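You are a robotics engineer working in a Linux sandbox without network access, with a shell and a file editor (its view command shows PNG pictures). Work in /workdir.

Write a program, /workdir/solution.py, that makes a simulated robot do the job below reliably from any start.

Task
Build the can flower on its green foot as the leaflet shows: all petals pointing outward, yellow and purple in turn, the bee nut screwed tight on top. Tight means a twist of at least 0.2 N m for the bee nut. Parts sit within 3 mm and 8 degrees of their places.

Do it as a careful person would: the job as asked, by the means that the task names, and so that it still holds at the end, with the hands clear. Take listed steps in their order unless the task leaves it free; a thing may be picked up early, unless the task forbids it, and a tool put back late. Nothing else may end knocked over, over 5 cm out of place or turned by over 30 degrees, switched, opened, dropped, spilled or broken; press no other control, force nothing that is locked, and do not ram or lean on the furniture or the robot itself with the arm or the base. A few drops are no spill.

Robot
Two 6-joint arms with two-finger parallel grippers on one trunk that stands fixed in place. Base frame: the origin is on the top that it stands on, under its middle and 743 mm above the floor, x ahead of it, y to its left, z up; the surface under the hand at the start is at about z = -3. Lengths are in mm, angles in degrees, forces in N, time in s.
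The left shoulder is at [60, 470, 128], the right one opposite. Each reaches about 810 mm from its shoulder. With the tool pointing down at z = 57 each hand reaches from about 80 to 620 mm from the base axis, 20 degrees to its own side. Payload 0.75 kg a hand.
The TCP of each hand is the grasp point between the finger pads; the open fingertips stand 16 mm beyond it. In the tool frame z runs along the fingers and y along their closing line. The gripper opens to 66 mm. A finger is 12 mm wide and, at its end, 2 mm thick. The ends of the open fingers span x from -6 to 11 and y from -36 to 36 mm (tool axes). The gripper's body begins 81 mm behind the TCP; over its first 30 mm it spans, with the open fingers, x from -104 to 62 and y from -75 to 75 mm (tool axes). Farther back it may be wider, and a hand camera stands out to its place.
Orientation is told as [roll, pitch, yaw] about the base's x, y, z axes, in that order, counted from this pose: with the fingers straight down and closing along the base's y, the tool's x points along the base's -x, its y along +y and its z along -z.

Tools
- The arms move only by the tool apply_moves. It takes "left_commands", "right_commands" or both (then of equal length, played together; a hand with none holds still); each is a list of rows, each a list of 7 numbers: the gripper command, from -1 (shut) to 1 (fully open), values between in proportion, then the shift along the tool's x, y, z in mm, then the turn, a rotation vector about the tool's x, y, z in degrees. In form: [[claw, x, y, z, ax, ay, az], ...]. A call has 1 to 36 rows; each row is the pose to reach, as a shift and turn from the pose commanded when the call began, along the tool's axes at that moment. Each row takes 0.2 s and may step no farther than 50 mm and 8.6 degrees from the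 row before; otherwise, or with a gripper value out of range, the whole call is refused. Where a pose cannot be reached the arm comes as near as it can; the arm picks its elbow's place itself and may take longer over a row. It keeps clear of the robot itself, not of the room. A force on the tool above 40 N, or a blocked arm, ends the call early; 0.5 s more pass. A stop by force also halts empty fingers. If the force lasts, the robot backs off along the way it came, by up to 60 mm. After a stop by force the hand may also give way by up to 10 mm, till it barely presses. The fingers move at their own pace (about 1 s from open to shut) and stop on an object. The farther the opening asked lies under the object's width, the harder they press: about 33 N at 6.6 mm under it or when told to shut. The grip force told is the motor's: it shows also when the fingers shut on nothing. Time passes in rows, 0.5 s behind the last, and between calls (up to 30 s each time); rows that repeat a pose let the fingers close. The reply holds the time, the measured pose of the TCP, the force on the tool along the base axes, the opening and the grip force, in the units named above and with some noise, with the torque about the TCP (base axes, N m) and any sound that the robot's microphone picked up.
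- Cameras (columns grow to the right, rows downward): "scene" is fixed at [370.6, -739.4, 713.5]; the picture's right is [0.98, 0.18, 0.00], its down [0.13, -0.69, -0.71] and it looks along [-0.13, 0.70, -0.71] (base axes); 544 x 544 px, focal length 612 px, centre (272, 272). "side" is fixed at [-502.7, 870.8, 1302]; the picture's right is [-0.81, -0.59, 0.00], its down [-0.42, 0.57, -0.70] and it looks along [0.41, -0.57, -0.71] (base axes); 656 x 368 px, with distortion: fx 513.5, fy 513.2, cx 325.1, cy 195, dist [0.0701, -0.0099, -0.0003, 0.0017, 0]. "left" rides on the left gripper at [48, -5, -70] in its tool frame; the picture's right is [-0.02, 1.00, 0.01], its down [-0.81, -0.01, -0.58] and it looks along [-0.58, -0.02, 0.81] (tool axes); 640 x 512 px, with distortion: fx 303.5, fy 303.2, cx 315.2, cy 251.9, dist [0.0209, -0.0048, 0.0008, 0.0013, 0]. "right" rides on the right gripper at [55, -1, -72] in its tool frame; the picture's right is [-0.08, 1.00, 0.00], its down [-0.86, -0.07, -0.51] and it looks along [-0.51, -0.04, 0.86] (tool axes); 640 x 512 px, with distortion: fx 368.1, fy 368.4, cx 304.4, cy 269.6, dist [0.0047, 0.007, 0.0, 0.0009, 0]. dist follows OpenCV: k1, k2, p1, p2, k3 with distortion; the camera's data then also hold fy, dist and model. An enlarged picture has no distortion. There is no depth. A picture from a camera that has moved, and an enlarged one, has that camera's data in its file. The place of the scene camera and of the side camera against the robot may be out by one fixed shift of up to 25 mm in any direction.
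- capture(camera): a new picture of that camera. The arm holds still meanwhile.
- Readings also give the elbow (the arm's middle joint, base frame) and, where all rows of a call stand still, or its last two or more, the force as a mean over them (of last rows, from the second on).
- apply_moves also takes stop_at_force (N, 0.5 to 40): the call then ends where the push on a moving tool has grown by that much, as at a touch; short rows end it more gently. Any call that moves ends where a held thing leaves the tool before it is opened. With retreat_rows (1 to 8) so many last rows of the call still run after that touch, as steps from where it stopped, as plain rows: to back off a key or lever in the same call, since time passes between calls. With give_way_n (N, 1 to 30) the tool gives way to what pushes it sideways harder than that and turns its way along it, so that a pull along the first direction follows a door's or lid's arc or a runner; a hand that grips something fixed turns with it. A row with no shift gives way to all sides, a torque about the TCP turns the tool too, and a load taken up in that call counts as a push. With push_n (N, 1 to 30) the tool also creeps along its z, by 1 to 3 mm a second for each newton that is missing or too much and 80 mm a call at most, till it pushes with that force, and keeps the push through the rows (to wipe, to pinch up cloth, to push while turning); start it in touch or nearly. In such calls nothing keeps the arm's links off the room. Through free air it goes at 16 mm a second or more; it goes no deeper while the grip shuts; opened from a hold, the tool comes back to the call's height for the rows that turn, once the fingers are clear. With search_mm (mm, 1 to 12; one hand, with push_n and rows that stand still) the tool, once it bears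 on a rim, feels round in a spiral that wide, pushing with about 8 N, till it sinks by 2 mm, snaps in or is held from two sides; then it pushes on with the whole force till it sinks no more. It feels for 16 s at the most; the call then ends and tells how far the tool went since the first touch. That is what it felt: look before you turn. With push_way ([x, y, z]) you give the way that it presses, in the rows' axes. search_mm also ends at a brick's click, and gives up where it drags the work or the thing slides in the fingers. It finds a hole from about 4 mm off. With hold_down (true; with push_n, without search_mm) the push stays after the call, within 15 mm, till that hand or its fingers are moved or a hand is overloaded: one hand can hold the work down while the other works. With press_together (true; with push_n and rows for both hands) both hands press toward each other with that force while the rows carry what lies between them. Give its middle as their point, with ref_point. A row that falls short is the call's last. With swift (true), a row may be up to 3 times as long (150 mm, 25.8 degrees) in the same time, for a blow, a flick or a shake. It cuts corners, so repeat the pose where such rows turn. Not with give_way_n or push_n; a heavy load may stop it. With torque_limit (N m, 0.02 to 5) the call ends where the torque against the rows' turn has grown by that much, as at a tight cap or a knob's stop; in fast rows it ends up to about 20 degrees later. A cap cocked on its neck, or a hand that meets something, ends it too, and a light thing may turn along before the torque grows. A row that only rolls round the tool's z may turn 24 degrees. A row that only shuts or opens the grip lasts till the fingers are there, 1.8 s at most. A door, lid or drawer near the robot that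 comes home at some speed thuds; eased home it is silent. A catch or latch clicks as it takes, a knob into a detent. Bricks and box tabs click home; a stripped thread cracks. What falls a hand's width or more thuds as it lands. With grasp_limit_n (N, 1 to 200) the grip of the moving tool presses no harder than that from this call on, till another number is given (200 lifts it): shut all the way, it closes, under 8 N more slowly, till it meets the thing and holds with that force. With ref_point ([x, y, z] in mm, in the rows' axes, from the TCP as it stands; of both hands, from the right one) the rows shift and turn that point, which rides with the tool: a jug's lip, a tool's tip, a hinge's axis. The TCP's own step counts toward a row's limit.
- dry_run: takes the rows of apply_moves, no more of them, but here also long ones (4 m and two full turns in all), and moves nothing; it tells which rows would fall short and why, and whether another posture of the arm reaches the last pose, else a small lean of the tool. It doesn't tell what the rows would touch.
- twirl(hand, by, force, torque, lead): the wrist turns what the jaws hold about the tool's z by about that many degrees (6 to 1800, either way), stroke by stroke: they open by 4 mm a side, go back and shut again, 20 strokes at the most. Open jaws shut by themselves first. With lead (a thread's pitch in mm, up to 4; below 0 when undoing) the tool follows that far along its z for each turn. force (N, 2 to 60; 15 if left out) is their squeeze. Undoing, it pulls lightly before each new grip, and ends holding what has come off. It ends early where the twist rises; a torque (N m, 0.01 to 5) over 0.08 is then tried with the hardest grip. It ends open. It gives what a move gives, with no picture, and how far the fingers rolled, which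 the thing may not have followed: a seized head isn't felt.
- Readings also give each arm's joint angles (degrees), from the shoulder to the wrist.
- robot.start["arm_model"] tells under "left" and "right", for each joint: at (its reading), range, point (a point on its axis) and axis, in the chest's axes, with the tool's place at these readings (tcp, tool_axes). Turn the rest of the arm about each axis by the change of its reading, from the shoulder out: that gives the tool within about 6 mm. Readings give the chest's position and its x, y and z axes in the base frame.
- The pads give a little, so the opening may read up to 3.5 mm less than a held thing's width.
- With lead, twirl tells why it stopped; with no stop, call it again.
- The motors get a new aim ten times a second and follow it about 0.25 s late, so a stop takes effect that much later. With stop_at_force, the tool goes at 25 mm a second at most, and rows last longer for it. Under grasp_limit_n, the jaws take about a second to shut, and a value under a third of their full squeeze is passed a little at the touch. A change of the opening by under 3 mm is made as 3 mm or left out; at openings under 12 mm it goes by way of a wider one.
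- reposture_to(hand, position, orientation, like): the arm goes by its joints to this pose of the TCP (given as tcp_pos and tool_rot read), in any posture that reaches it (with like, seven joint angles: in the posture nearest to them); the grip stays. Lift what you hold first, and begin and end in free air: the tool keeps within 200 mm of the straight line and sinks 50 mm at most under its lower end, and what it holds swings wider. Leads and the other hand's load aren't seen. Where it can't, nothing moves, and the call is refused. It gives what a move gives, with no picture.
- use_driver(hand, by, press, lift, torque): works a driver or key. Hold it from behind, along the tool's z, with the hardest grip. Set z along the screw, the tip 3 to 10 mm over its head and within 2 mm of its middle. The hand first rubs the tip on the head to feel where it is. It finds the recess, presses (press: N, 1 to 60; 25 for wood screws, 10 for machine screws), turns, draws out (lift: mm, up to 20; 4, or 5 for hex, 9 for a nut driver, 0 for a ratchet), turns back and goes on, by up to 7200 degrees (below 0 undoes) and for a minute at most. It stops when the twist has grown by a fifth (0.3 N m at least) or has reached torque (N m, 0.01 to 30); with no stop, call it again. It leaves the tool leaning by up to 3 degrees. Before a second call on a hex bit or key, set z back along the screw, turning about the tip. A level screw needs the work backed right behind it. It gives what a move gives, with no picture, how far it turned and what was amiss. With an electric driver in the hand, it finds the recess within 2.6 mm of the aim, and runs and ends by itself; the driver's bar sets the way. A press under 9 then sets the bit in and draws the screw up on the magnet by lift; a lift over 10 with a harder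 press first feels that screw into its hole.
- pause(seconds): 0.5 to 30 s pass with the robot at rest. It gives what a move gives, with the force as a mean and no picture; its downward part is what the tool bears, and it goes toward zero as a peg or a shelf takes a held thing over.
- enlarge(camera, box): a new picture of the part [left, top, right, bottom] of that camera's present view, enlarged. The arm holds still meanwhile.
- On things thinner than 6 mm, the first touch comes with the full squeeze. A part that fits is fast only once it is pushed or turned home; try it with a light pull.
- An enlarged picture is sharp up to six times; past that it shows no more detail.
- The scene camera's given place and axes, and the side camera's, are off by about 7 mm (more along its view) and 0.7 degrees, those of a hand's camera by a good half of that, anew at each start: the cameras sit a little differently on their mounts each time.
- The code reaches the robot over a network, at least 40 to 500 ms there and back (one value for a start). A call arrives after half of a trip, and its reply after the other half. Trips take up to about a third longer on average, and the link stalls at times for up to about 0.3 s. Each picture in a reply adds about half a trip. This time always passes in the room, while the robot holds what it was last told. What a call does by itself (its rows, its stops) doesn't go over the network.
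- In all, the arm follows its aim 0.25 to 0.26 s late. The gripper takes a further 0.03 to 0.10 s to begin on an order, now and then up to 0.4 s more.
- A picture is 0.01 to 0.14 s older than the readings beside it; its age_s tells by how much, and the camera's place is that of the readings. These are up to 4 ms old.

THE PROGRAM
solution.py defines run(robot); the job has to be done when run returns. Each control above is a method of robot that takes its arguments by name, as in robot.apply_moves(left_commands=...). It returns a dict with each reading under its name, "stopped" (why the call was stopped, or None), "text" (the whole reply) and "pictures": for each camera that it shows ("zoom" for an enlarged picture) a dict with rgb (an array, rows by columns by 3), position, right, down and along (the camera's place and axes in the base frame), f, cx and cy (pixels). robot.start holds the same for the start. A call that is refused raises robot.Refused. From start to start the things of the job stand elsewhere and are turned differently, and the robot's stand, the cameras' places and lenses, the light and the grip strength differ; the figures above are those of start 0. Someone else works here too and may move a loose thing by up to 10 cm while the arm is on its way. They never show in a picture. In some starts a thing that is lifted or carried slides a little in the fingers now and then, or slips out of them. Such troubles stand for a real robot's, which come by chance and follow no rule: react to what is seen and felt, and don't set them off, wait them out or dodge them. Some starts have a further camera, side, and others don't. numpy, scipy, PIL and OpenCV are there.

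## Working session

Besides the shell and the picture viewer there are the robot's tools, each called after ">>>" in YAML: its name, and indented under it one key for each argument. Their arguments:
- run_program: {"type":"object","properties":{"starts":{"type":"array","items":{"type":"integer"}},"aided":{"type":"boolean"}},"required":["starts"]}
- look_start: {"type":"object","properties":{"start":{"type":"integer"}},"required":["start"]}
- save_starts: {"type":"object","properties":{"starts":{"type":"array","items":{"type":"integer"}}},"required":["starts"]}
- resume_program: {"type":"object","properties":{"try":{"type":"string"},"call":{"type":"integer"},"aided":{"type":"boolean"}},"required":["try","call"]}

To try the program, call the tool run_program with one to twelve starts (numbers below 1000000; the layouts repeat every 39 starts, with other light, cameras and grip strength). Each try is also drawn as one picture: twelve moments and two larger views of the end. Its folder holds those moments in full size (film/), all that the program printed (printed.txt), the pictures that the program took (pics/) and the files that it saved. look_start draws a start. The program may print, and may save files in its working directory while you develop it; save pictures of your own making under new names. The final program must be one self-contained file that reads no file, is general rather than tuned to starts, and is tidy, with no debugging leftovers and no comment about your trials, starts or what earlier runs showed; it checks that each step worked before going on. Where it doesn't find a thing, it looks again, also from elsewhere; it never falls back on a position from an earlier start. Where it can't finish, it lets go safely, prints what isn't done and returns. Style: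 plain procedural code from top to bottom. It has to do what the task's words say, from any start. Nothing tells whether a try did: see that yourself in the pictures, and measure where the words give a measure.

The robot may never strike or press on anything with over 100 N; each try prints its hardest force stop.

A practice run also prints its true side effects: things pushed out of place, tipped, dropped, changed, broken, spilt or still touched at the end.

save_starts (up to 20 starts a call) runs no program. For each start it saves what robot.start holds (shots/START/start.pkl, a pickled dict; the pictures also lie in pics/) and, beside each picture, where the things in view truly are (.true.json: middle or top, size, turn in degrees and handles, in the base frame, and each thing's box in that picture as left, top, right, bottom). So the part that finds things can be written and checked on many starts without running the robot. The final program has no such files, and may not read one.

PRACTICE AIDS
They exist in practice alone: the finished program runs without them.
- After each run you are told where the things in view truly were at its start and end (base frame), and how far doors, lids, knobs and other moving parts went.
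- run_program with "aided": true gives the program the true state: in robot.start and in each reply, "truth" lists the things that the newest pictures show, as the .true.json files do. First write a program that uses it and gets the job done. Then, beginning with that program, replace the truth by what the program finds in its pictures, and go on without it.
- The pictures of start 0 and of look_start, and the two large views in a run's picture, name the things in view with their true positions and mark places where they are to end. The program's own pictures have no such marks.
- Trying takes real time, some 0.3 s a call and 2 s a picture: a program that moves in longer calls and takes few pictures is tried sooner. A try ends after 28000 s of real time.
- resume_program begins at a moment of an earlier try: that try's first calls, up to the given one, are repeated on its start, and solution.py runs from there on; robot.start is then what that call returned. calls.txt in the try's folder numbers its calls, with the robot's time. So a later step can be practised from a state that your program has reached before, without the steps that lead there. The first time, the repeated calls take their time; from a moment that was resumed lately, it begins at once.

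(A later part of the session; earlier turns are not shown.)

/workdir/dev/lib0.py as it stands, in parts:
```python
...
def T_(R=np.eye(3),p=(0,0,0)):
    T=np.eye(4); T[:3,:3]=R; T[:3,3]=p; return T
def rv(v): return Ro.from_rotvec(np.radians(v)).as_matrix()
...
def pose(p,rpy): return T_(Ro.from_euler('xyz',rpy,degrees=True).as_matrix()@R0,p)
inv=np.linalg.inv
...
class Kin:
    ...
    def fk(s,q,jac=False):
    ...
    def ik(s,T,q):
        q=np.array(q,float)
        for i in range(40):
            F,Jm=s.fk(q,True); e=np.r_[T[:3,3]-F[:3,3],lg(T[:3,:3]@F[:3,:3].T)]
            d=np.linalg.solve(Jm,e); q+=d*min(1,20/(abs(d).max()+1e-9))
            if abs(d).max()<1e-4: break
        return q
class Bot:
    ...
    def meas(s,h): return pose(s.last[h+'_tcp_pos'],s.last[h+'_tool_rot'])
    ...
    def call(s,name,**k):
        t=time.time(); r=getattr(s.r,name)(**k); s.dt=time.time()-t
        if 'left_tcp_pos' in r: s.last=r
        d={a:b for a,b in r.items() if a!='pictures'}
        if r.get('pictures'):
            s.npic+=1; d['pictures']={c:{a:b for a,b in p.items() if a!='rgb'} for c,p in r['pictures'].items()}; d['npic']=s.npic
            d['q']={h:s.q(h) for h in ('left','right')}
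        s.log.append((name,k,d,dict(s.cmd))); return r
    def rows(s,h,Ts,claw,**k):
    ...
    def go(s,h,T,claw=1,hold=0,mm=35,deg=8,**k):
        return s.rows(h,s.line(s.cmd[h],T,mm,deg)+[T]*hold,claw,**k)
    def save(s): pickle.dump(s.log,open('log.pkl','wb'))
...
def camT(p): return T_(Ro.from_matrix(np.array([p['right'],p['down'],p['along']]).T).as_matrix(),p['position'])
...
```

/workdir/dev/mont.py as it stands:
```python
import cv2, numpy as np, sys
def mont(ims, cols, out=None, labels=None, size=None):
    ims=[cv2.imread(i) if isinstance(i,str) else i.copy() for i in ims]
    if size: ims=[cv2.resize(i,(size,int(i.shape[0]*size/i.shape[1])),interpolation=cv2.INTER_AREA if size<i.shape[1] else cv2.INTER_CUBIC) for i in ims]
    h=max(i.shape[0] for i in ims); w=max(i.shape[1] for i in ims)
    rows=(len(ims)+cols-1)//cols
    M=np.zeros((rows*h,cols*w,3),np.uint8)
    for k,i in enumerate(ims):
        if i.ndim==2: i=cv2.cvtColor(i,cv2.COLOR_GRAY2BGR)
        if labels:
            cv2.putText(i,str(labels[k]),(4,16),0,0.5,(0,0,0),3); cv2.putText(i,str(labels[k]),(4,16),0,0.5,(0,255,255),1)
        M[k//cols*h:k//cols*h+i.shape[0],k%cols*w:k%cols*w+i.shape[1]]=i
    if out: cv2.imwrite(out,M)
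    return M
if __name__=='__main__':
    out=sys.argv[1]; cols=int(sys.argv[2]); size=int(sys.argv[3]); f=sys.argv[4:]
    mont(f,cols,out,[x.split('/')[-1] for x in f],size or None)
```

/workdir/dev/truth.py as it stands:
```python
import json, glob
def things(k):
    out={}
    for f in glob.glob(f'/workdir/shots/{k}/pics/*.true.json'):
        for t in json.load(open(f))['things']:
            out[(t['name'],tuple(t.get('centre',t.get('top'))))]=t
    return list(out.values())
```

View /workdir/view/a.png

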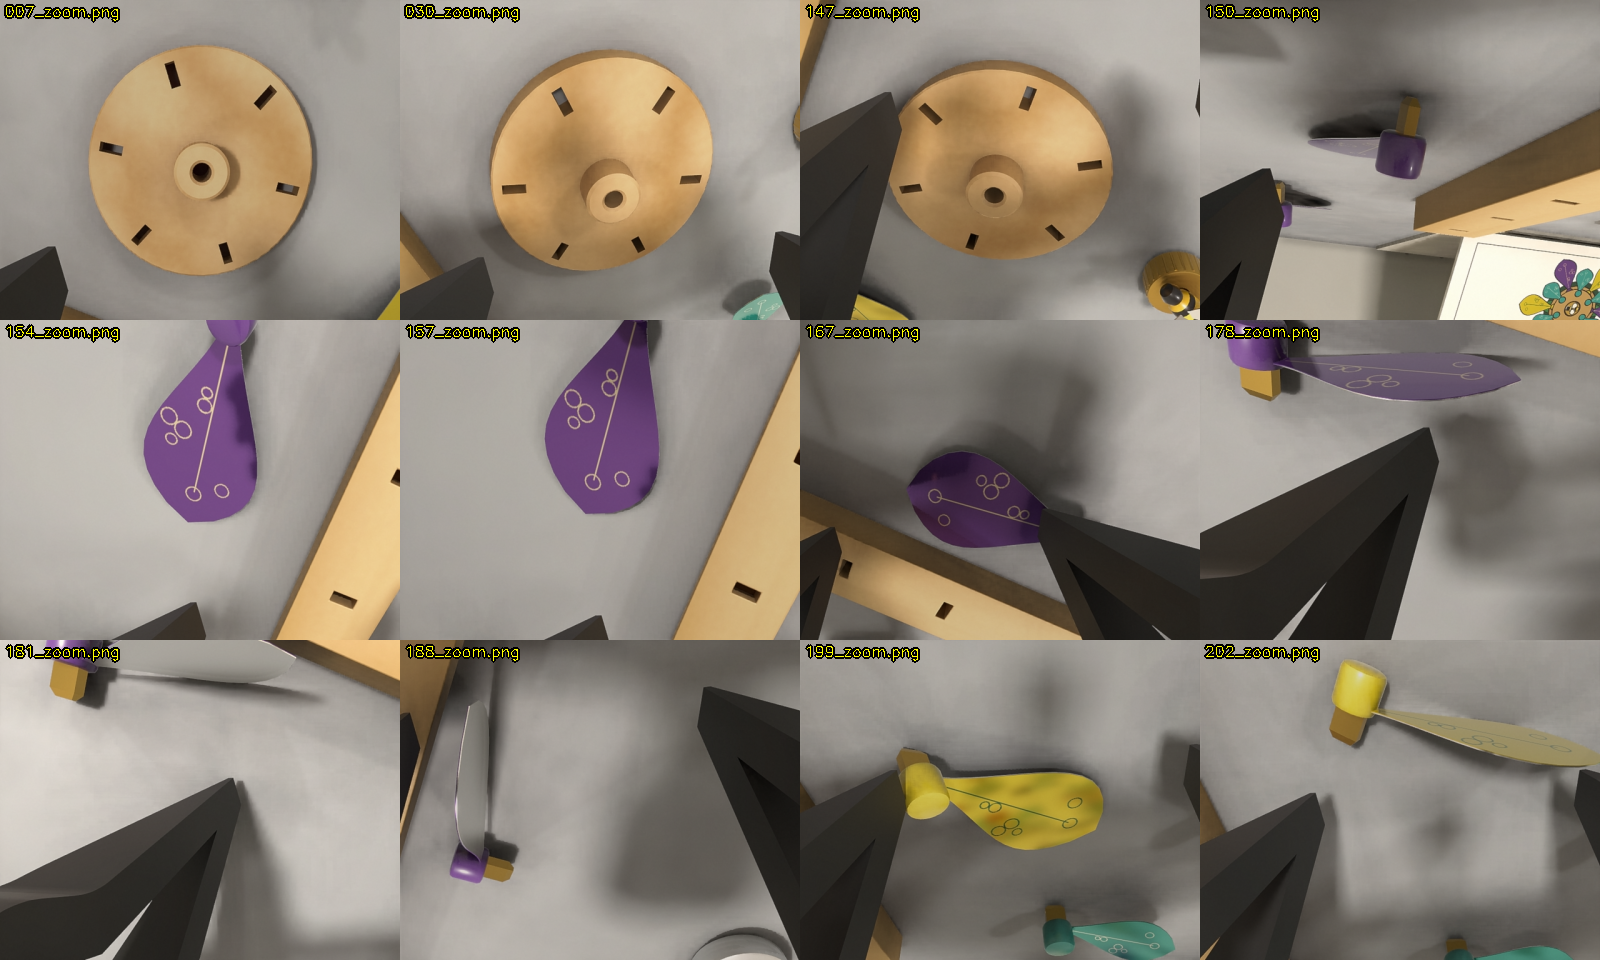

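```bash
cd /workdir
python3 - <<'E'
import sys; sys.path.insert(0,'dev')
from truth import *
import numpy as np
np.set_printoptions(precision=3,suppress=True,linewidth=200)
names=['flower foot','long stem bead','pair of leaves','large slotted disc','spacer bead','small slotted disc','domed bead','large petal','small petal']
M=np.array([np.concatenate([[t for t in things(k) if t['name']==n][0]['size'] for n in names]) for k in range(39)])
s=M[:,2]/147
for i in range(200):
    n=(M*s[:,None]).sum(0)/(s@s); lo=((M-.5)/s[:,None]).max(0); hi=((M+.5)/s[:,None]).min(0); n=n if i<5 else (lo+hi)/2; n*=147/n[2]
    s=M@n/(n@n) if i<5 else (((M-.5)/n).max(1)+((M+.5)/n).min(1))/2
print(dict(zip(names,n.reshape(-1,3)))); print(s); np.save('dev/scales.npy',s)
E
cat > dev/fit0.py <<'E'
from lib0 import *
import glob, json
from scipy.spatial import ConvexHull
from scipy.optimize import least_squares
def loadrun(run):
    L=pickle.load(open(f'/workdir/runs/{run}/log.pkl','rb'))
    fs=[f for f in sorted(glob.glob(f'/workdir/runs/{run}/pics/*.png'),key=lambda f:int(f.split('/')[-1].split('_')[0])) if '/000_' not in f]
    out=[]; last=None; j=0
    for n,k,d,c in L:
        if 'left_tcp_pos' in d: last=d
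        if 'npic' in d:
            p=dict(list(d['pictures'].values())[0]); p['file']=fs[j]; j+=1; p['kind']=n; p['cam']=k['camera']; p['q']=d['q']; p['read']=last; p['cmd']=c; p['truth']=d.get('truth'); out.append(p)
    return L,out
def rgb(p):
    if 'rgb' not in p: p['rgb']=cv2.imread(p['file'])[:,:,::-1].copy()
    return p['rgb']
def pj(p,X): return X[:,:2]/X[:,2:]*p['f']+[p['cx']-.5,p['cy']-.5]
def ap(T,X): return X@T[:3,:3].T+T[:3,3]
def ring(r,z,n=48):
    a=np.arange(n)*2*np.pi/n; return np.c_[r*np.cos(a),r*np.sin(a),a*0+z,-np.sin(a),np.cos(a),a*0]
def seg(a,b,n=4,m=.15):
    a=np.array(a,float);b=np.array(b,float); t=np.linspace(m,1-m,n)[:,None]; return np.c_[a+t*(b-a),np.tile((b-a)/np.linalg.norm(b-a),(n,1))]
def wall(r,z0,z1,c,n=6):
    d=max(np.hypot(c[0],c[1]),r+1e-3); a=np.arctan2(c[1],c[0]); w=np.arccos(r/d)
    return np.vstack([seg([r*np.cos(a+s*w),r*np.sin(a+s*w),z0],[r*np.cos(a+s*w),r*np.sin(a+s*w),z1],n) for s in (1,-1)])
def planes(V): return np.unique(ConvexHull(V).equations.round(5),axis=0)
def lathe(prof): return planes(np.vstack([ring(r,z,48)[:,:3] for r,z in prof]))
def hidden(X,c,H,eps=.04):
    h=np.zeros(len(X),bool)
    for E in H:
        a=X@E[:,:3].T+E[:,3]+eps; b=(c-X)@E[:,:3].T; b[b==0]=1e-9; t=-a/b
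        h|=np.where(b<0,t,0).max(1).clip(0)<np.where(b>0,t,1).min(1)
    return h
def snap(img,uv,nr,L):
    st=max(.5,L/16); t=np.arange(-L-st,L+st+.01,st)
    P=(uv[:,None]+nr[:,None]*t[None,:,None]).astype(np.float32); tg=np.c_[-nr[:,1],nr[:,0]].astype(np.float32)[:,None]
    S=sum(cv2.remap(img,P+tg*o,None,cv2.INTER_LINEAR,borderMode=cv2.BORDER_REPLICATE) for o in(-1.5,0,1.5))/3
    g=np.linalg.norm(S[:,2:]-S[:,:-2],axis=2)/max(2*st,2); t=t[1:-1]
    pk=np.zeros_like(g); pk[:,1:-1]=g[:,1:-1]*(g[:,1:-1]>=g[:,:-2])*(g[:,1:-1]>g[:,2:])
    i=(np.sqrt(pk)*np.exp(-.5*(t/L*1.5)**2)).argmax(1).clip(1,len(t)-2); k=np.arange(len(i))
    a,b,c=g[k,i-1],g[k,i],g[k,i+1]
    return t[i]+st*np.clip(.5*(a-c)/(a-2*b+c-1e-9),-1,1),pk[k,i]
def prep(p):
    if 'img' not in p:
        p['img']=cv2.GaussianBlur(rgb(p).astype(np.float32),(0,0),.8)
    return p['img']
def corr(p,model,th,T,L):
    c=inv(T)[:3,3]; E,H=model(th,c,True); X=E[:,:3]
    uv=pj(p,ap(T,X)); t=pj(p,ap(T,X+E[:,3:]*.1))-uv; nr=np.c_[-t[:,1],t[:,0]]/np.linalg.norm(t,axis=1)[:,None]
    d,g=snap(prep(p),uv,nr,L)
    vis=~hidden(X,c,H)&(uv>2).all(1)&(uv<np.array(rgb(p).shape[1::-1])-3).all(1)
    return X,uv,nr,d,vis&(g>2),vis
def dT(x): return T_(rv(x[3:]),x[:3])
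def fitpose(p,model,th,T,Ls=(20,14,10,7,5,3,3,2)):
    for L in Ls:
        X,uv,nr,d,ok,vis=corr(p,model,th,T,L)
        Jm=np.stack([((pj(p,ap(T@dT(e*.01),X))-uv)*nr).sum(1)/.01 for e in np.eye(6)],1)[ok]; d=d[ok]; x=np.zeros(6)
        for sc in (L,L/2,L/4,L/6):
            w=1/(1+((d-Jm@x)/sc)**2)**2; x=np.linalg.solve(Jm.T@(Jm*w[:,None])+np.eye(6)*1e-2*L*L,Jm.T@(w*d))
        T=T@dT(x)
    r=d-Jm@x
    return T,np.sum(abs(r)<1)/vis.sum(),np.median(abs(r))
def fitshape(ps,model,th,Ts,free,Ls=(5,4,3,3,2,2)):
    th=dict(th)
    for L in Ls:
        A=np.eye(len(free))*3; B=np.zeros(len(free))
        for i,p in enumerate(ps):
            Ts[i]=T=fitpose(p,model,th,Ts[i],(L,))[0]; c=inv(T)[:3,3]
            X,uv,nr,d,ok,vis=corr(p,model,th,T,L)
            Jp=np.stack([((pj(p,ap(T@dT(e*.01),X))-uv)*nr).sum(1)/.01 for e in np.eye(6)],1)
            Js=np.stack([((pj(p,ap(T,model({**th,k:th[k]+.01},c,False)[0][:,:3]))-uv)*nr).sum(1)/.01 for k in free],1)
            w=(ok/(1+(d/L*2)**2))[:,None]; Jp*=w; Js*=w; d=d*w[:,0]
            Js-=Jp@np.linalg.solve(Jp.T@Jp+1e-6*np.eye(6),Jp.T@Js); A+=Js.T@Js; B+=Js.T@d
        for k,x in zip(free,np.linalg.solve(A,B)): th[k]=round(float(th[k]+x),3)
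    return th,Ts
def draw(p,model,th,T,k=2):
    im=cv2.resize(rgb(p)[:,:,::-1],None,fx=k,fy=k,interpolation=cv2.INTER_CUBIC); X,uv,nr,d,ok,vis=corr(p,model,th,T,2)
    for u,o,dd in zip(uv[vis],ok[vis],d[vis]): cv2.circle(im,tuple(np.round(((u+.5)*k-.5)*16).astype(int)),24,(0,255,0) if o and abs(dd)<1 else (0,0,255),-1,cv2.LINE_AA,4)
    return im
def Rz(a): return rv([0,0,a])
def disc(t,c,hull):
    E=[ring(t['R']-t['c'],t['h'],96),ring(t['R'],t['h']-t['c'],96),ring(t['R'],t['b'],96),ring(t['r']-t['c2'],t['H']),ring(t['r'],t['H']-t['c2']),ring(t['r'],t['h']),ring(t['ri'],t['H'],24),ring(t['rh'],t['H']-t['ch'],24),wall(t['r'],t['h'],t['H']-1,c)]
    q=np.array([[t['s0'],-t['w'],t['h']],[t['s1'],-t['w'],t['h']],[t['s1'],t['w'],t['h']],[t['s0'],t['w'],t['h']]])
    for a in range(6):
        v=q@Rz(60*a).T; E+=[seg(v[i],v[(i+1)%4],(8,3)[i%2],.2) for i in range(4)]
    return np.vstack(E),[lathe([(t['R'],t['b']),(t['R'],t['h']-t['c']),(t['R']-t['c'],t['h'])]),lathe([(t['r'],1),(t['r'],t['H']-t['c2']),(t['r']-t['c2'],t['H'])])] if hull else None
def disc_init(p,th,Tw):
    T=inv(camT(p))@Tw
    hsv=cv2.cvtColor(rgb(p),cv2.COLOR_RGB2HSV); m=((abs(hsv[...,0].astype(int)-15)<9)&(hsv[...,1]>70)&(hsv[...,2]>70)).astype(np.uint8)
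    n,l,st,c=cv2.connectedComponentsWithStats(m); i=max(range(1,n),key=lambda i:st[i,4]/(1+np.linalg.norm(c[i]-[320,256])/60)**2)
    X=ap(T,np.array([[0,0,4.]])); T[:2,3]+=(c[i]-pj(p,X)[0])/p['f']*X[0,2]
    return T
E
cat > dev/a1.py <<'E'
from fit0 import *
from mont import mont
L,P=loadrun('007_start1'); Z=[p for p in P if p['kind']=='enlarge'][:43]
th=dict(R=40.8,c=.6,h=8.05,b=.6,r=9,c2=.8,H=21.1,ri=4.8,rh=3.4,ch=1.4,s0=28,s1=36,w=1.7)
Tw=T_(Rz(6),[282,61,-1]); Ts=[]
for p in Z:
    T0=disc_init(p,th,Tw)
    T,f,e=max((fitpose(p,disc,th,T0@T_(Rz(a))) for a in (0,-5,5,30)),key=lambda r:r[1]); Ts.append(T)
for i in range(2): th,Ts=fitshape(Z,disc,th,Ts,[k for k in th if k not in('R','h')]); print(th)
R=[max((fitpose(p,disc,th,T@T_(Rz(a))) for a in (0,-5,5)),key=lambda r:r[1]) for p,T in zip(Z,Ts)]
print(np.array([r[1:] for r in R]).T)
pickle.dump((th,R),open('/workdir/dev/disc7.pkl','wb'))
mont([draw(Z[i],disc,th,R[i][0]) for i in (7,35)],2,'/workdir/view/a.png',size=800)
E
cd dev && export OMP_NUM_THREADS=1 && time python3 a1.py
```

```text
{'flower foot': array([ 96.315,  96.315, 147.   ]), 'long stem bead': array([17.355, 17.355, 21.184]), 'pair of leaves': array([115.973,  22.824,  11.612]), 'large slotted disc': array([80.877, 80.877, 21.184]), 'spacer bead': array([19.252, 19.252, 13.51 ]), 'small slotted disc': array([69.32 , 69.32 , 21.184]), 'domed bead': array([26.954, 26.954, 11.612]), 'large petal': array([65.773, 35.215, 24.937]), 'small petal': array([48.953, 27.625, 20.743])}
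[1.011 1.006 0.984 1.038 1.012 1.014 1.035 1.023 1.001 0.977 1.031 1.019 0.982 1.004 0.96  0.984 1.019 0.962 0.982 0.998 0.96  0.982 1.004 1.012 1.012 0.969 1.006 0.972 1.014 0.97  0.967 0.975 0.996
 0.967 1.003 1.016 0.972 0.998 0.972]
{'R': 40.8, 'c': 0.09, 'h': 8.05, 'b': -0.646, 'r': 9.204, 'c2': 0.451, 'H': 20.018, 'ri': 4.316, 'rh': 3.4, 'ch': 1.4, 's0': 28.984, 's1': 36.302, 'w': 1.688}
{'R': 40.8, 'c': 0.065, 'h': 8.05, 'b': -0.741, 'r': 9.705, 'c2': 0.946, 'H': 19.87, 'ri': 4.316, 'rh': 3.4, 'ch': 1.4, 's0': 28.971, 's1': 37.18, 'w': 1.681}
[[0.92 0.82 0.83 0.87 0.87 0.85 0.74 0.35 0.84 0.87 0.34 0.88 0.91 0.84 0.89 0.31 0.26 0.9  0.31 0.36 0.24 0.33 0.33 0.78 0.83 0.28 0.29 0.33 0.32 0.89 0.89 0.82 0.8  0.78 0.81 0.81 0.85 0.88 0.9
  0.87 0.91 0.84 0.79]
 [0.22 0.21 0.23 0.31 0.27 0.32 0.44 0.45 0.33 0.32 0.48 0.28 0.28 0.25 0.27 0.62 0.49 0.27 0.61 0.67 0.58 0.55 0.54 0.29 0.34 0.54 0.45 0.62 0.67 0.25 0.22 0.31 0.39 0.39 0.34 0.32 0.33 0.31 0.3
  0.28 0.27 0.3  0.34]]
real	0m20.231s
user	0m19.917s
sys	0m0.308s
```

View /workdir/view/a.png

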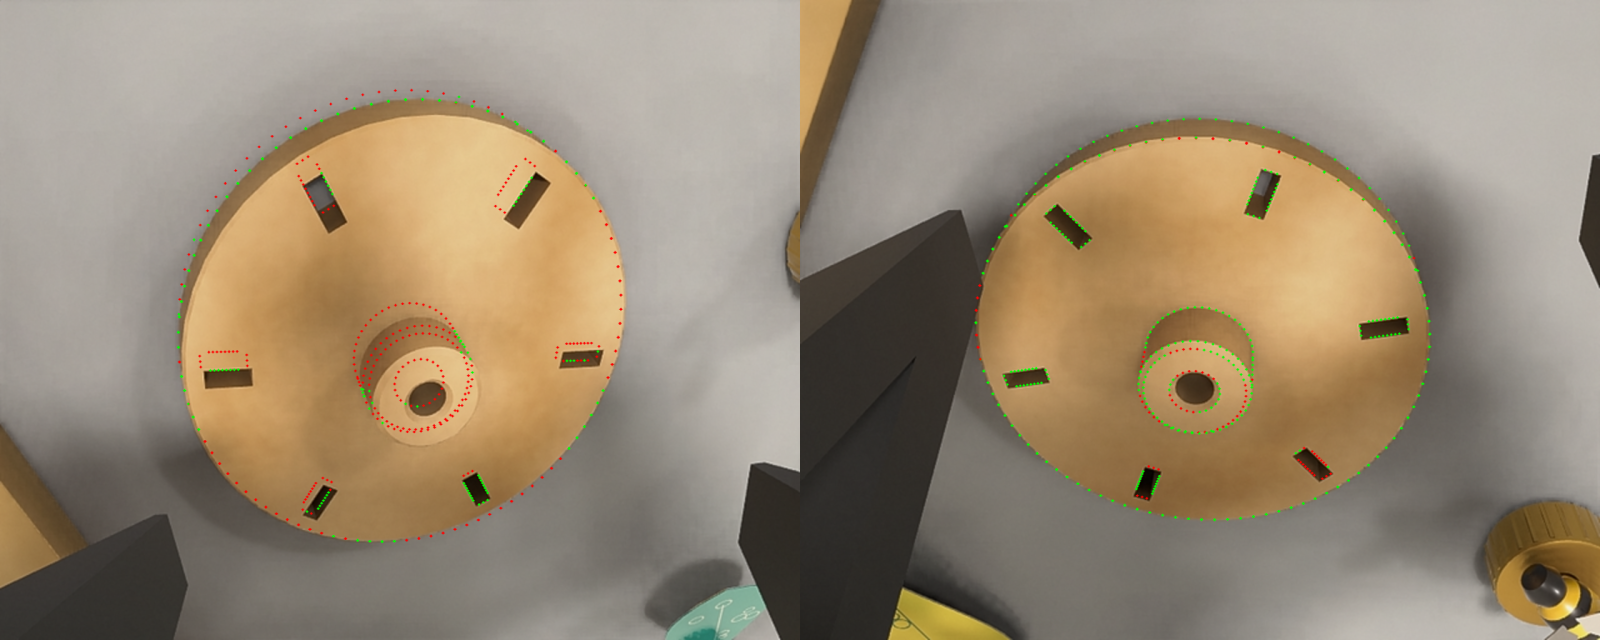

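```bash
cd /workdir/dev && cat >> fit0.py <<'E'
def omaps(p):
    if 'om' not in p:
        im=prep(p); gx=cv2.Sobel(im,-1,1,0)/8; gy=cv2.Sobel(im,-1,0,1)/8
        xx=(gx*gx).sum(2); yy=(gy*gy).sum(2); xy=(gx*gy).sum(2); m=xx+yy+9
        p['om']=np.dstack([(xx-yy)/m,2*xy/m])
    return p['om']
def shift(p,model,th,T,rad=60,blur=2.):
    c=inv(T)[:3,3]; E,H=model(th,c,True); E=E[~hidden(E[:,:3],c,H)]; X=E[:,:3]
    uv=pj(p,ap(T,X)); t=pj(p,ap(T,X+E[:,3:]*.1))-uv; a=2*np.arctan2(t[:,0],-t[:,1])
    O=cv2.copyMakeBorder(cv2.GaussianBlur(omaps(p),(0,0),blur),2*rad,2*rad,2*rad,2*rad,0); S=np.zeros((2*rad+1,2*rad+1)); h,w=rgb(p).shape[:2]
    for (u,v),b in zip(np.round(uv).astype(int),a):
        if -rad<=u<w+rad and -rad<=v<h+rad: S+=O[v+rad:v+3*rad+1,u+rad:u+3*rad+1]@np.float32([np.cos(b),np.sin(b)])
    v,u=np.unravel_index(S.argmax(),S.shape); T=T.copy(); T[:2,3]+=np.array([u-rad,v-rad])/p['f']*ap(T,X)[:,2].mean()
    return T,S.max()/len(uv)
E
cat > a1.py <<'E'
from fit0 import *
from mont import mont
L,P=loadrun('007_start1'); Z=[p for p in P if p['kind']=='enlarge'][:43]
s=.969
th=dict(R=42,c=.6,h=9,b=.6,r=10,c2=1,H=22,ri=4.6,rh=3.4,ch=1.2,s0=29.8,s1=38.2,w=1.7); th={k:v*s for k,v in th.items()}
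Tw=T_(Rz(6),[282,61,-1]); Ts=[]
for p in Z:
    T0=disc_init(p,th,Tw)
    T,f,e=max((fitpose(p,disc,th,shift(p,disc,th,T0@T_(Rz(a),[0,0,z]),blur=3)[0],(10,7,5,3,3,2)) for a in (0,-4,4) for z in (-5,5)),key=lambda r:r[1]); Ts.append(T)
for i in range(1): th,Ts=fitshape(Z,disc,th,Ts,[k for k in th if k not in('R','h')],(2,2,2,1.5,1.5)); print({k:round(v/s,2) for k,v in th.items()})
R=[fitpose(p,disc,th,T,(3,2,2,1.5,1.5)) for p,T in zip(Z,Ts)]
print(np.array([r[1:] for r in R]).T)
pickle.dump((th,R),open('/workdir/dev/disc7.pkl','wb'))
E
export OMP_NUM_THREADS=1; python3 a1.py
cat > a2.py <<'E'
from fit0 import *
L,P=loadrun('007_start1'); Z=[p for p in P if p['kind']=='enlarge'][:43]
th,R=pickle.load(open('disc7.pkl','rb')); h='right'; K=Kin(L[0][2],h)
Cs=[inv(pose(p['read'][h+'_tcp_pos'],p['read'][h+'_tool_rot']))@camT(p) for p in Z]
C=T_(Ro.from_matrix([c[:3,:3] for c in Cs]).mean().as_matrix(),np.mean([c[:3,3] for c in Cs],0)); print(np.std([c[:3,3] for c in Cs],0))
Q=np.array([K.ik(camT(p)@inv(C),p['q'][h]) for p in Z])
for i,(p,r) in enumerate(zip(Z,R)):
    W=camT(p)@r[0]
    if i%3==0 or i>29: print(i,Q[i],W[:3,3],lg(W[:3,:3]))
def grav(q):
    T,Jm=K.fk(q,True); m=T[:3,3]-T[:3,2]*120
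    return np.array([Jm[2,i]*57.3+np.cross(Jm[3:,i],m-T[:3,3])[2] for i in range(6)])/[1,400,400,80,80,1]*[0,1,1,1,1,0]
G=np.array([grav(q) for q in Q]); S=np.sign(np.diff(np.vstack([K.q0,Q]),axis=0))
for name,use in (('none',[]),('off',[0]),('off+grav',[0,1]),('off+sign',[0,2]),('all',[0,1,2])):
    def res(x):
        o=[]; a=x[12:].reshape(3,6)*np.isin(range(3),use)[:,None]
        for q,g,s,r in zip(Q,G,S,R):
            E=inv(T_(Rz(6),[282,61,-1])@dT(x[:6]))@K.fk(q+a[0]+a[1]*g+a[2]*s)@dT(x[6:12])@C@r[0]
            o.append(np.r_[E[:3,3],lg(E[:3,:3])*2])
        return np.r_[np.ravel(o),x[:6]*[2,2,2,30,30,2],x[6:12]*[.2,.2,.2,1,1,1],x[12:]*.1]
    s=least_squares(res,np.zeros(30)); e=s.fun[:43*6].reshape(-1,6)/[1,1,1,2,2,2]
    print(name,e.std(0),'\n',s.x.reshape(-1,6))
print(e[28:])
E
python3 a2.py
```

```text
{'R': 42.0, 'c': 0.61, 'h': 9.0, 'b': -0.45, 'r': 10.02, 'c2': 1.02, 'H': 20.99, 'ri': 4.43, 'rh': 3.4, 'ch': 1.2, 's0': 29.78, 's1': 38.25, 'w': 1.73}
[[0.85 0.87 0.88 0.89 0.88 0.88 0.84 0.88 0.88 0.88 0.84 0.87 0.91 0.87 0.89 0.87 0.9  0.91 0.34 0.91 0.89 0.92 0.92 0.86 0.92 0.3  0.92 0.91 0.92 0.86 0.89 0.86 0.84 0.83 0.85 0.85 0.86 0.89 0.89
  0.89 0.9  0.84 0.83]
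 [0.09 0.09 0.1  0.09 0.09 0.1  0.1  0.13 0.11 0.1  0.09 0.1  0.1  0.09 0.09 0.1  0.12 0.11 0.4  0.1  0.12 0.11 0.09 0.1  0.11 0.42 0.1  0.09 0.08 0.11 0.09 0.1  0.1  0.11 0.09 0.1  0.11 0.09 0.11
  0.1  0.1  0.11 0.1 ]]
[0.17 0.14 0.31]
0 [ 64.82  37.13  55.41   4.1   75.46 134.52] [289.61  55.5   -6.72] [-2.75 -1.74  0.09]
3 [ 71.52  45.89  44.6   -9.85  83.96 120.68] [291.76  58.63  -1.83] [-1.23 -3.38 -0.24]
6 [ 77.88  31.8   70.02 -19.87  65.55 109.76] [292.66  60.62   2.01] [ 0.45 -2.72  0.83]
9 [66.97 23.25 80.1   4.86 55.5  71.68] [288.5   55.77  -7.16] [-2.02 -0.64  1.16]
12 [63.33 36.56 63.36 10.5  68.54 46.06] [288.05  56.29  -8.43] [-3.23 -1.14  0.79]
15 [70.71 36.71 62.1  -4.84 70.43 36.14] [291.17  58.54  -3.  ] [-1.57 -2.29  0.43]
18 [56.62 37.02 60.86 23.03 77.73 -4.4 ] [286.66  49.5  -11.35] [-1.19 -1.03  5.09]
21 [ 62.78  32.68  63.7   10.07  75.81 -16.64] [291.68  53.72  -8.96] [-3.62 -1.43  0.46]
24 [ 69.8   24.12  76.64  -3.92  65.42 -25.86] [294.24  57.46  -3.92] [-1.67 -1.78  0.61]
27 [ 55.05  28.99  69.56  19.35  75.06 -68.1 ] [289.26  52.22 -14.63] [-4.78 -0.4   1.05]
30 [ 68.28  61.35  16.09  -4.77 103.49  43.85] [291.57  59.13  -3.79] [-2.17 -3.61 -0.99]
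31 [71.37 54.23 34.26 -3.   96.87 47.  ] [292.69  55.63  -1.14] [-2.48 -4.14 -0.35]
32 [72.04 52.94 37.03 -2.3  96.03 47.97] [292.67  54.5   -0.47] [-2.55 -4.18 -0.27]
33 [73.15 52.06 39.76 -1.77 95.38 48.82] [292.66  53.2    0.56] [-2.55 -4.33 -0.11]
34 [72.25 52.18 37.92 -2.05 95.93 48.11] [292.86  53.97  -0.44] [-2.56 -4.18 -0.26]
35 [71.82 52.27 37.02 -2.25 96.02 47.64] [292.85  54.51  -0.91] [-2.53 -4.1  -0.3 ]
36 [71.42 52.4  34.86 -2.75 96.3  47.22] [292.98  55.    -1.31] [-2.4  -3.93 -0.45]
37 [70.76 53.32 32.41 -3.09 97.21 46.7 ] [292.81  55.89  -1.75] [-2.37 -3.85 -0.54]
38 [70.35 53.81 30.67 -3.23 97.78 46.27] [293.07  56.55  -1.89] [-2.36 -3.74 -0.63]
39 [69.3  55.93 25.35 -4.07 99.65 45.13] [293.29  58.11  -2.77] [-2.27 -3.59 -0.81]
40 [70.24 55.35 28.71 -3.64 98.52 46.09] [292.76  56.87  -2.22] [-2.33 -3.79 -0.66]
41 [71.2  54.93 32.1  -2.78 97.83 47.11] [292.49  55.62  -1.25] [-2.48 -4.08 -0.46]
42 [72.26 54.05 34.68 -2.26 97.24 48.13] [292.34  54.45  -0.31] [-2.53 -4.17 -0.34]
none [2.68 3.36 5.02 1.45 1.11 1.12] 
 [[ 7.47 -3.5  -1.21 -0.28 -0.33 -0.02]
 [-0.93 -2.67 -2.82 -1.78  0.84 -5.65]
 [ 0.    0.    0.    0.    0.    0.  ]
 [ 0.    0.    0.    0.    0.    0.  ]
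 [ 0.    0.    0.    0.    0.    0.  ]]
off [0.7  0.66 0.88 0.64 0.16 0.6 ] 
 [[ 1.06  2.05 -0.07 -0.02  0.   -0.52]
 [ 1.49 -0.12 -0.81  0.   -0.03 -0.07]
 [-1.09 -0.52  0.47  4.09 -0.61 -6.64]
 [ 0.    0.    0.    0.    0.    0.  ]
 [ 0.    0.    0.    0.    0.    0.  ]]
off+grav [0.68 0.66 0.72 0.64 0.17 0.6 ] 
 [[ 0.39  0.81  0.03 -0.01 -0.   -0.48]
 [ 1.36 -0.23  1.14  0.01 -0.08 -0.07]
 [-1.1  -2.41  3.05  4.13 -0.74 -6.71]
 [ 0.   -0.93  2.45 -0.63  0.04  0.  ]
 [ 0.    0.    0.    0.    0.    0.  ]]
off+sign [0.71 0.66 0.86 0.64 0.16 0.59] 
 [[ 0.94  1.83 -0.05 -0.01  0.   -0.52]
 [ 1.51 -0.09 -0.57  0.01 -0.02 -0.07]
 [-1.1  -0.65  0.66  4.11 -0.69 -6.67]
 [-0.    0.   -0.    0.   -0.    0.  ]
 [ 0.    0.02 -0.03 -0.01  0.02 -0.08]]
all [0.67 0.66 0.71 0.63 0.18 0.59] 
 [[ 0.34  0.72  0.02 -0.01 -0.   -0.5 ]
 [ 1.39 -0.18  1.49  0.01 -0.08 -0.07]
 [-1.11 -2.55  3.29  4.13 -0.76 -6.73]
 [ 0.   -0.97  2.65 -0.7  -0.07 -0.  ]
 [ 0.   -0.02 -0.04 -0.    0.01 -0.11]]
[[-1.31  0.28 -0.67 -0.55  0.1  -0.22]
 [ 0.17  0.47  0.28 -0.06  0.31 -0.07]
 [ 0.29  0.36 -0.36 -0.19 -0.02  0.24]
 [ 0.51  0.27 -0.36 -0.2   0.01  0.05]
 [ 0.24 -0.03 -0.27 -0.22  0.03  0.01]
 [ 0.15 -0.47 -0.29 -0.2   0.03  0.01]
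 [-0.04 -0.68 -0.33 -0.27  0.04 -0.21]
 [-0.08 -0.42 -0.37 -0.25  0.03 -0.19]
 [ 0.14 -0.22 -0.32 -0.22  0.02 -0.17]
 [ 0.03  0.11 -0.2  -0.21  0.02 -0.15]
 [ 0.36  0.46  0.   -0.22  0.04 -0.13]
 [ 0.86  0.82 -0.09 -0.23  0.04 -0.07]
 [ 0.67  0.72 -0.37 -0.18  0.02  0.08]
 [ 0.5   0.41 -0.31 -0.2  -0.    0.05]
 [ 0.28  0.2  -0.32 -0.22  0.05  0.03]]
```

```bash
cd /workdir/dev && export OMP_NUM_THREADS=1; sed -i 's/o.append(np.r_\[E\[:3,3\],lg(E\[:3,:3\])\*2\])/o.append(np.r_[E[:3,3],lg(E[:3,:3])*2]*(r[1]>.6))/; s/    if i%3==0 or i>29: print.*/    pass/; s/x\[12:\]\*.1/x[12:]*.02/; s/x\[:6\]\*\[2,2,2,30,30,2\],x\[6:12\]\*\[.2,.2,.2,1,1,1\]/x[:6]*[.2,.2,.2,10,10,.2],x[6:12]*[.02,.02,.02,.2,.2,.2]/' a2.py; python3 a2.py
```

```text
[0.17 0.14 0.31]
none [2.7  2.74 4.89 0.84 0.65 0.68] 
 [[ 8.67 -3.17 -3.39 -1.44 -1.64  1.11]
 [-0.45 -1.75 -0.22 -0.85  0.6  -7.04]
 [ 0.    0.    0.    0.    0.    0.  ]
 [ 0.    0.    0.    0.    0.    0.  ]
 [ 0.    0.    0.    0.    0.    0.  ]]
off [0.17 0.17 0.17 0.04 0.04 0.08] 
 [[ 2.42  4.52  0.84 -0.03 -0.03 -0.44]
 [ 1.25  0.38 -1.12  0.11  0.02 -0.07]
 [-1.15 -0.24 -0.15  4.17 -0.53 -6.91]
 [ 0.    0.    0.    0.    0.    0.  ]
 [ 0.    0.    0.    0.    0.    0.  ]]
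off+grav [0.17 0.17 0.15 0.04 0.04 0.08] 
 [[ 2.33  4.36  1.35 -0.03 -0.03 -0.44]
 [ 1.29  0.37 -1.34  0.11  0.02 -0.07]
 [-1.14 -0.5  -0.42  4.17 -0.5  -6.91]
 [ 0.   -0.16 -0.38  0.04  0.05  0.  ]
 [ 0.    0.    0.    0.    0.    0.  ]]
off+sign [0.17 0.17 0.16 0.04 0.04 0.08] 
 [[ 2.38  4.44  0.94 -0.03 -0.03 -0.45]
 [ 1.27  0.39 -1.11  0.11  0.02 -0.07]
 [-1.15 -0.26 -0.12  4.17 -0.53 -6.91]
 [-0.   -0.   -0.    0.    0.   -0.  ]
 [ 0.    0.   -0.01  0.   -0.01 -0.  ]]
all [0.17 0.17 0.15 0.04 0.04 0.08] 
 [[ 2.31  4.31  1.36 -0.03 -0.03 -0.45]
 [ 1.3   0.38 -1.29  0.1   0.02 -0.07]
 [-1.15 -0.49 -0.34  4.17 -0.51 -6.91]
 [-0.   -0.14 -0.31  0.04  0.04 -0.  ]
 [ 0.   -0.   -0.01  0.   -0.   -0.  ]]
[[-0.22  0.12 -0.03 -0.09  0.   -0.03]
 [ 0.06  0.06 -0.1  -0.03  0.   -0.12]
 [-0.23 -0.76 -0.15  0.03 -0.14  0.22]
 [ 0.19  0.09 -0.05 -0.03 -0.03  0.04]
 [-0.04  0.01  0.02 -0.04  0.    0.01]
 [-0.11 -0.16 -0.   -0.01  0.02  0.02]
 [-0.15 -0.12 -0.19 -0.04  0.01  0.01]
 [-0.2   0.   -0.22 -0.04 -0.    0.03]
 [-0.02 -0.05 -0.18 -0.02 -0.03  0.04]
 [-0.15  0.06 -0.05 -0.01 -0.04  0.06]
 [ 0.17  0.26  0.16 -0.03 -0.02  0.07]
 [ 0.59  0.2   0.09 -0.04 -0.06  0.13]
 [ 0.24  0.09 -0.05 -0.01 -0.03  0.07]
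 [ 0.13  0.1   0.01 -0.02 -0.04  0.05]
 [-0.06  0.12 -0.01 -0.03  0.02  0.03]]
```

```bash
cd /workdir
cat > solution.py <<'E'
import sys; sys.path.insert(0,'/workdir/dev')
from lib0 import *
def run(robot):
    b=Bot(robot); h='right'; K=b.kin[h]
    b.go('left',pose([330,480,230],[0,0,0]))
    rng=np.random.default_rng(0)
    def show(tag):
        qc=K.ik(b.cmd[h],b.q(h))
        print(tag,'err',b.meas(h)[:3,3]-b.cmd[h][:3,3],'dq',K.ik(b.meas(h),qc)-qc,'F',np.array(b.last[h+'_ft_force']))
    P=pose([230,-10,190],[0,0,0])
    b.go(h,P); q0=K.ik(P,b.q(h)); print(q0)
    D=np.array([.2,.8,.5,.1,.25,.15])
    for k0,k1,n,rep in ((2.5,.5,10,1),(2,1,8,1),(3.5,1,12,1),(1.6,.6,6,2)):
        for i in range(5):
            b.go(h,K.fk(q0+rng.choice([-2,2],6)))
            Ts=[K.fk(q0+(-1)**i*D*k) for i,k in enumerate(np.linspace(k0,k1,n)) for r in range(rep)]
            b.rows(h,[P]+Ts+[P],1); show('dither %s %s %s'%(k0,k1,n))
    b.save()
E
```

```text
(no output)
```

>>> run_program:
  starts: [1,38]
  aided: true

```text
start 1: the program crashed; ended at 41 s after 24 calls; force stops 0; side effects: none; picture: runs/008_start1/film.png
truly, at the start (base frame, mm): flower foot middle [383.0, 240.0, 73.0], turned -94.0 degrees; long stem bead middle [190.0, -42.0, 10.0], turned 39.0 degrees; pair of leaves middle [338.0, 381.0, 5.0], turned -178.0 degrees; long stem bead middle [401.0, 143.0, 10.0], turned -24.0 degrees; large slotted disc middle [282.0, 61.0, 10.0], turned 6.0 degrees; spacer bead middle [233.0, 445.0, 6.0], turned 99.0 degrees; small slotted disc middle [139.0, 231.0, 10.0], turned 94.0 degrees; domed bead middle [499.0, 371.0, 5.0], turned -84.0 degrees; large petal middle [223.0, -149.0, 1.0], turned -68.0 degrees; large petal middle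 [259.0, 235.0, 1.0], turned 53.0 degrees; large petal middle [86.0, 66.0, 1.0], turned -32.0 degrees; large petal middle [489.0, -116.0, 1.0], turned 12.0 degrees; large petal middle [384.0, 33.0, 1.0], turned 45.0 degrees; large petal middle [362.0, -95.0, 1.0], turned -5.0 degrees; small petal middle [270.0, 517.0, 9.0], turned 102.0 degrees; small petal middle [405.0, 570.0, 9.0], turned 48.0 degrees
truly, at the end (base frame, mm): flower foot middle [383.0, 240.0, 73.0], turned -94.0 degrees; long stem bead middle [190.0, -42.0, 10.0], turned 39.0 degrees; pair of leaves middle [338.0, 381.0, 5.0], turned -178.0 degrees; long stem bead middle [401.0, 143.0, 10.0], turned -24.0 degrees; large slotted disc middle [282.0, 61.0, 10.0], turned 6.0 degrees; spacer bead middle [233.0, 445.0, 6.0], turned 99.0 degrees; small slotted disc middle [139.0, 231.0, 10.0], turned 94.0 degrees; domed bead middle [499.0, 371.0, 5.0], turned -84.0 degrees; large petal middle [223.0, -149.0, 1.0], turned -68.0 degrees; large petal middle [259.0, 235.0, 1.0], turned 53.0 degrees; large petal middle [86.0, 66.0, 1.0], turned -32.0 degrees; large petal middle [489.0, -116.0, 1.0], turned 12.0 degrees; large petal middle [384.0, 33.0, 1.0], turned 45.0 degrees; large petal middle [362.0, -95.0, 1.0], turned -5.0 degrees; small petal middle [270.0, 517.0, 9.0], turned 102.0 degrees; small petal middle [405.0, 570.0, 9.0], turned 48.0 degrees
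[69.71 27.49 58.11  0.04 94.42 69.66]
dither 2.5 0.5 10 err [-0.1 -0.1 -2.5] dq [ 0.12  0.31 -0.02 -0.27  0.15  0.1 ] F [-3.  -9.1 -5.8]
dither 2.5 0.5 10 err [-0.9 -0.2 -3.1] dq [ 0.26  0.06  0.5  -0.42 -0.29  0.23] F [-3.8 -9.4 -5.5]
dither 2.5 0.5 10 err [-1.2 -0.8 -1.8] dq [ 0.18 -0.11  0.53 -0.2  -0.17  0.07] F [ -3.8 -10.1  -6.4]
dither 2.5 0.5 10 err [ 0.5  0.1 -3.6] dq [ 0.12  0.24  0.29 -0.42 -0.27 -0.11] F [1.7 5.  0.8]
dither 2.5 0.5 10 err [-0.7  1.3 -4.3] dq [ 0.31  0.5   0.01 -0.45 -0.14  0.28] F [ 5.4 16.5  4.5]
dither 2 1 8 err [-0.2 -0.1 -5.3] dq [ 0.1   0.36  0.42 -0.21 -0.22 -0.21] F [ 1.   3.7 -1.5]
dither 2 1 8 err [ 0.9  1.  -1.2] dq [ 0.09  0.17 -0.05 -0.38 -0.26  0.07] F [2.1 5.5 1.8]
dither 2 1 8 err [-0.8 -0.2 -1.1] dq [ 0.25  0.1   0.04 -0.42  0.13  0.12] F [-1.5 -2.3 -2. ]
dither 2 1 8 err [-0.5  0.  -6.3] dq [ 0.15  0.43  0.5  -0.24 -0.28  0.34] F [-0.5 -0.2 -2.7]
dither 2 1 8 err [ 0.4  0.8 -5.6] dq [ 0.17  0.45  0.33 -0.45 -0.42  0.14] F [ 4.3 10.3  1.7]
Traceback (most recent call last):
  File "solution.py", line 17, in run
    b.rows(h,[P]+Ts+[P],1); show('dither %s %s %s'%(k0,k1,n))
    ~~~~~~^^^^^^^^^^^^^^^^
  File "/workdir/dev/lib0.py", line 54, in rows
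    r=s.call('apply_moves',**{h+'_commands':rows},**k)
  File "/workdir/dev/lib0.py", line 41, in call
    t=time.time(); r=getattr(s.r,name)(**k); s.dt=time.time()-t
                     ~~~~~~~~~~~~~~~~~^^^^^
Refused: row 3 steps farther than a row can; nothing moved

start 38: the program crashed; ended at 52 s after 24 calls; force stops 0; side effects: none; picture: runs/008_start38/film.png
truly, at the start (base frame, mm): flower foot middle [343.0, 281.0, 65.0], turned -94.0 degrees; long stem bead middle [130.0, 248.0, 4.0], turned -104.0 degrees; pair of leaves middle [224.0, 310.0, -1.0], turned -102.0 degrees; long stem bead middle [286.0, 438.0, 4.0], turned 155.0 degrees; large slotted disc middle [337.0, 157.0, 4.0], turned -100.0 degrees; spacer bead middle [423.0, 606.0, 0.0], turned 132.0 degrees; small slotted disc middle [435.0, 412.0, 4.0], turned -93.0 degrees; domed bead middle [440.0, 337.0, -1.0], turned 138.0 degrees; large petal middle [488.0, -110.0, -4.0], turned -85.0 degrees; large petal middle [295.0, -66.0, -4.0], turned -154.0 degrees; large petal middle [159.0, 52.0, -4.0], turned 152.0 degrees; large petal middle [444.0, 157.0, -4.0], turned -108.0 degrees; large petal middle [434.0, 35.0, -4.0], turned -140.0 degrees; large petal middle [570.0, -13.0, -4.0], turned -22.0 degrees; small petal middle [245.0, 478.0, 4.0], turned -96.0 degrees; small petal middle [481.0, 647.0, 4.0], turned 102.0 degrees
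truly, at the end (base frame, mm): flower foot middle [343.0, 281.0, 65.0], turned -94.0 degrees; long stem bead middle [130.0, 248.0, 4.0], turned -104.0 degrees; pair of leaves middle [224.0, 310.0, -1.0], turned -102.0 degrees; long stem bead middle [286.0, 438.0, 4.0], turned 155.0 degrees; large slotted disc middle [337.0, 157.0, 4.0], turned -100.0 degrees; spacer bead middle [423.0, 606.0, 0.0], turned 132.0 degrees; small slotted disc middle [435.0, 412.0, 4.0], turned -93.0 degrees; domed bead middle [440.0, 337.0, -1.0], turned 138.0 degrees; large petal middle [488.0, -110.0, -4.0], turned -85.0 degrees; large petal middle [295.0, -66.0, -4.0], turned -154.0 degrees; large petal middle [159.0, 52.0, -4.0], turned 152.0 degrees; large petal middle [444.0, 157.0, -4.0], turned -108.0 degrees; large petal middle [434.0, 35.0, -4.0], turned -140.0 degrees; large petal middle [570.0, -13.0, -4.0], turned -22.0 degrees; small petal middle [245.0, 478.0, 4.0], turned -96.0 degrees; small petal middle [481.0, 647.0, 4.0], turned 102.0 degrees
[69.71 27.51 58.07  0.04 94.44 69.67]
dither 2.5 0.5 10 err [ 0.1 -1.  -2. ] dq [ 0.02 -0.13  0.6  -0.16 -0.31 -0.1 ] F [-0.7 -2.6 -3.7]
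dither 2.5 0.5 10 err [-0.8  0.2 -2.8] dq [ 0.12  0.09  0.39 -0.07 -0.29  0.12] F [ 1.2  1.6 -0.9]
dither 2.5 0.5 10 err [-0.7 -0.5 -2.6] dq [ 0.12 -0.09  0.65 -0.16 -0.4   0.11] F [-1.  -1.9 -3.5]
dither 2.5 0.5 10 err [ 0.7 -0.4 -4.3] dq [-0.02  0.3   0.32 -0.17 -0.16 -0.13] F [ 5.9 13.3  2.7]
dither 2.5 0.5 10 err [-0.9 -0.3 -0.8] dq [ 0.16 -0.23  0.53 -0.19 -0.37  0.05] F [-1.3 -3.9 -2.2]
dither 2 1 8 err [0.1 0.  0.7] dq [ 0.09 -0.15  0.12 -0.25 -0.16  0.07] F [1.1 2.8 1.1]
dither 2 1 8 err [ 0.2 -1.3 -1.3] dq [ 0.01 -0.1   0.41 -0.2  -0.07 -0.21] F [-2.4 -5.5 -4.7]
dither 2 1 8 err [-0.1 -1.  -2.5] dq [ 0.03  0.04  0.42 -0.14 -0.08 -0.18] F [-0.1 -2.6 -2.2]
dither 2 1 8 err [ 0.2  0.6 -0.1] dq [ 0.06  0.01 -0.   -0.15 -0.17 -0.15] F [2.1 7.6 3.2]
dither 2 1 8 err [ 0.7 -0.3 -3.2] dq [-0.01  0.15  0.37 -0.2  -0.27 -0.22] F [ 5.4 16.4  4.9]
Traceback (most recent call last):
  File "solution.py", line 17, in run
    b.rows(h,[P]+Ts+[P],1); show('dither %s %s %s'%(k0,k1,n))
    ~~~~~~^^^^^^^^^^^^^^^^
  File "/workdir/dev/lib0.py", line 54, in rows
    r=s.call('apply_moves',**{h+'_commands':rows},**k)
  File "/workdir/dev/lib0.py", line 41, in call
    t=time.time(); r=getattr(s.r,name)(**k); s.dt=time.time()-t
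                     ~~~~~~~~~~~~~~~~~^^^^^
Refused: row 3 steps farther than a row can; nothing moved
```

```bash
cd /workdir && cat > solution.py <<'E'
import sys; sys.path.insert(0,'/workdir/dev')
from lib0 import *
def run(robot):
    b=Bot(robot); h='right'; K=b.kin[h]
    b.go('left',pose([330,480,230],[0,0,0]))
    rng=np.random.default_rng(0)
    P=pose([230,-10,190],[0,0,0])
    b.go(h,P); q0=K.ik(P,b.q(h))
    a=0
    for st,n in ((.06,30),(-.06,45),(.2,15),(-.2,15)):
        for i in range(n):
            a+=st; b.go(h,K.fk(q0+a*np.array([.5,1,1,.7,.7,.7])))
    b.call('pause',seconds=1)
    q=q0.copy()
    for i in range(25):
        q=q0+rng.normal(0,1.5,6); b.go(h,K.fk(q)); b.go(h,K.fk(q))
    b.save()
E
```

```text
(no output)
```

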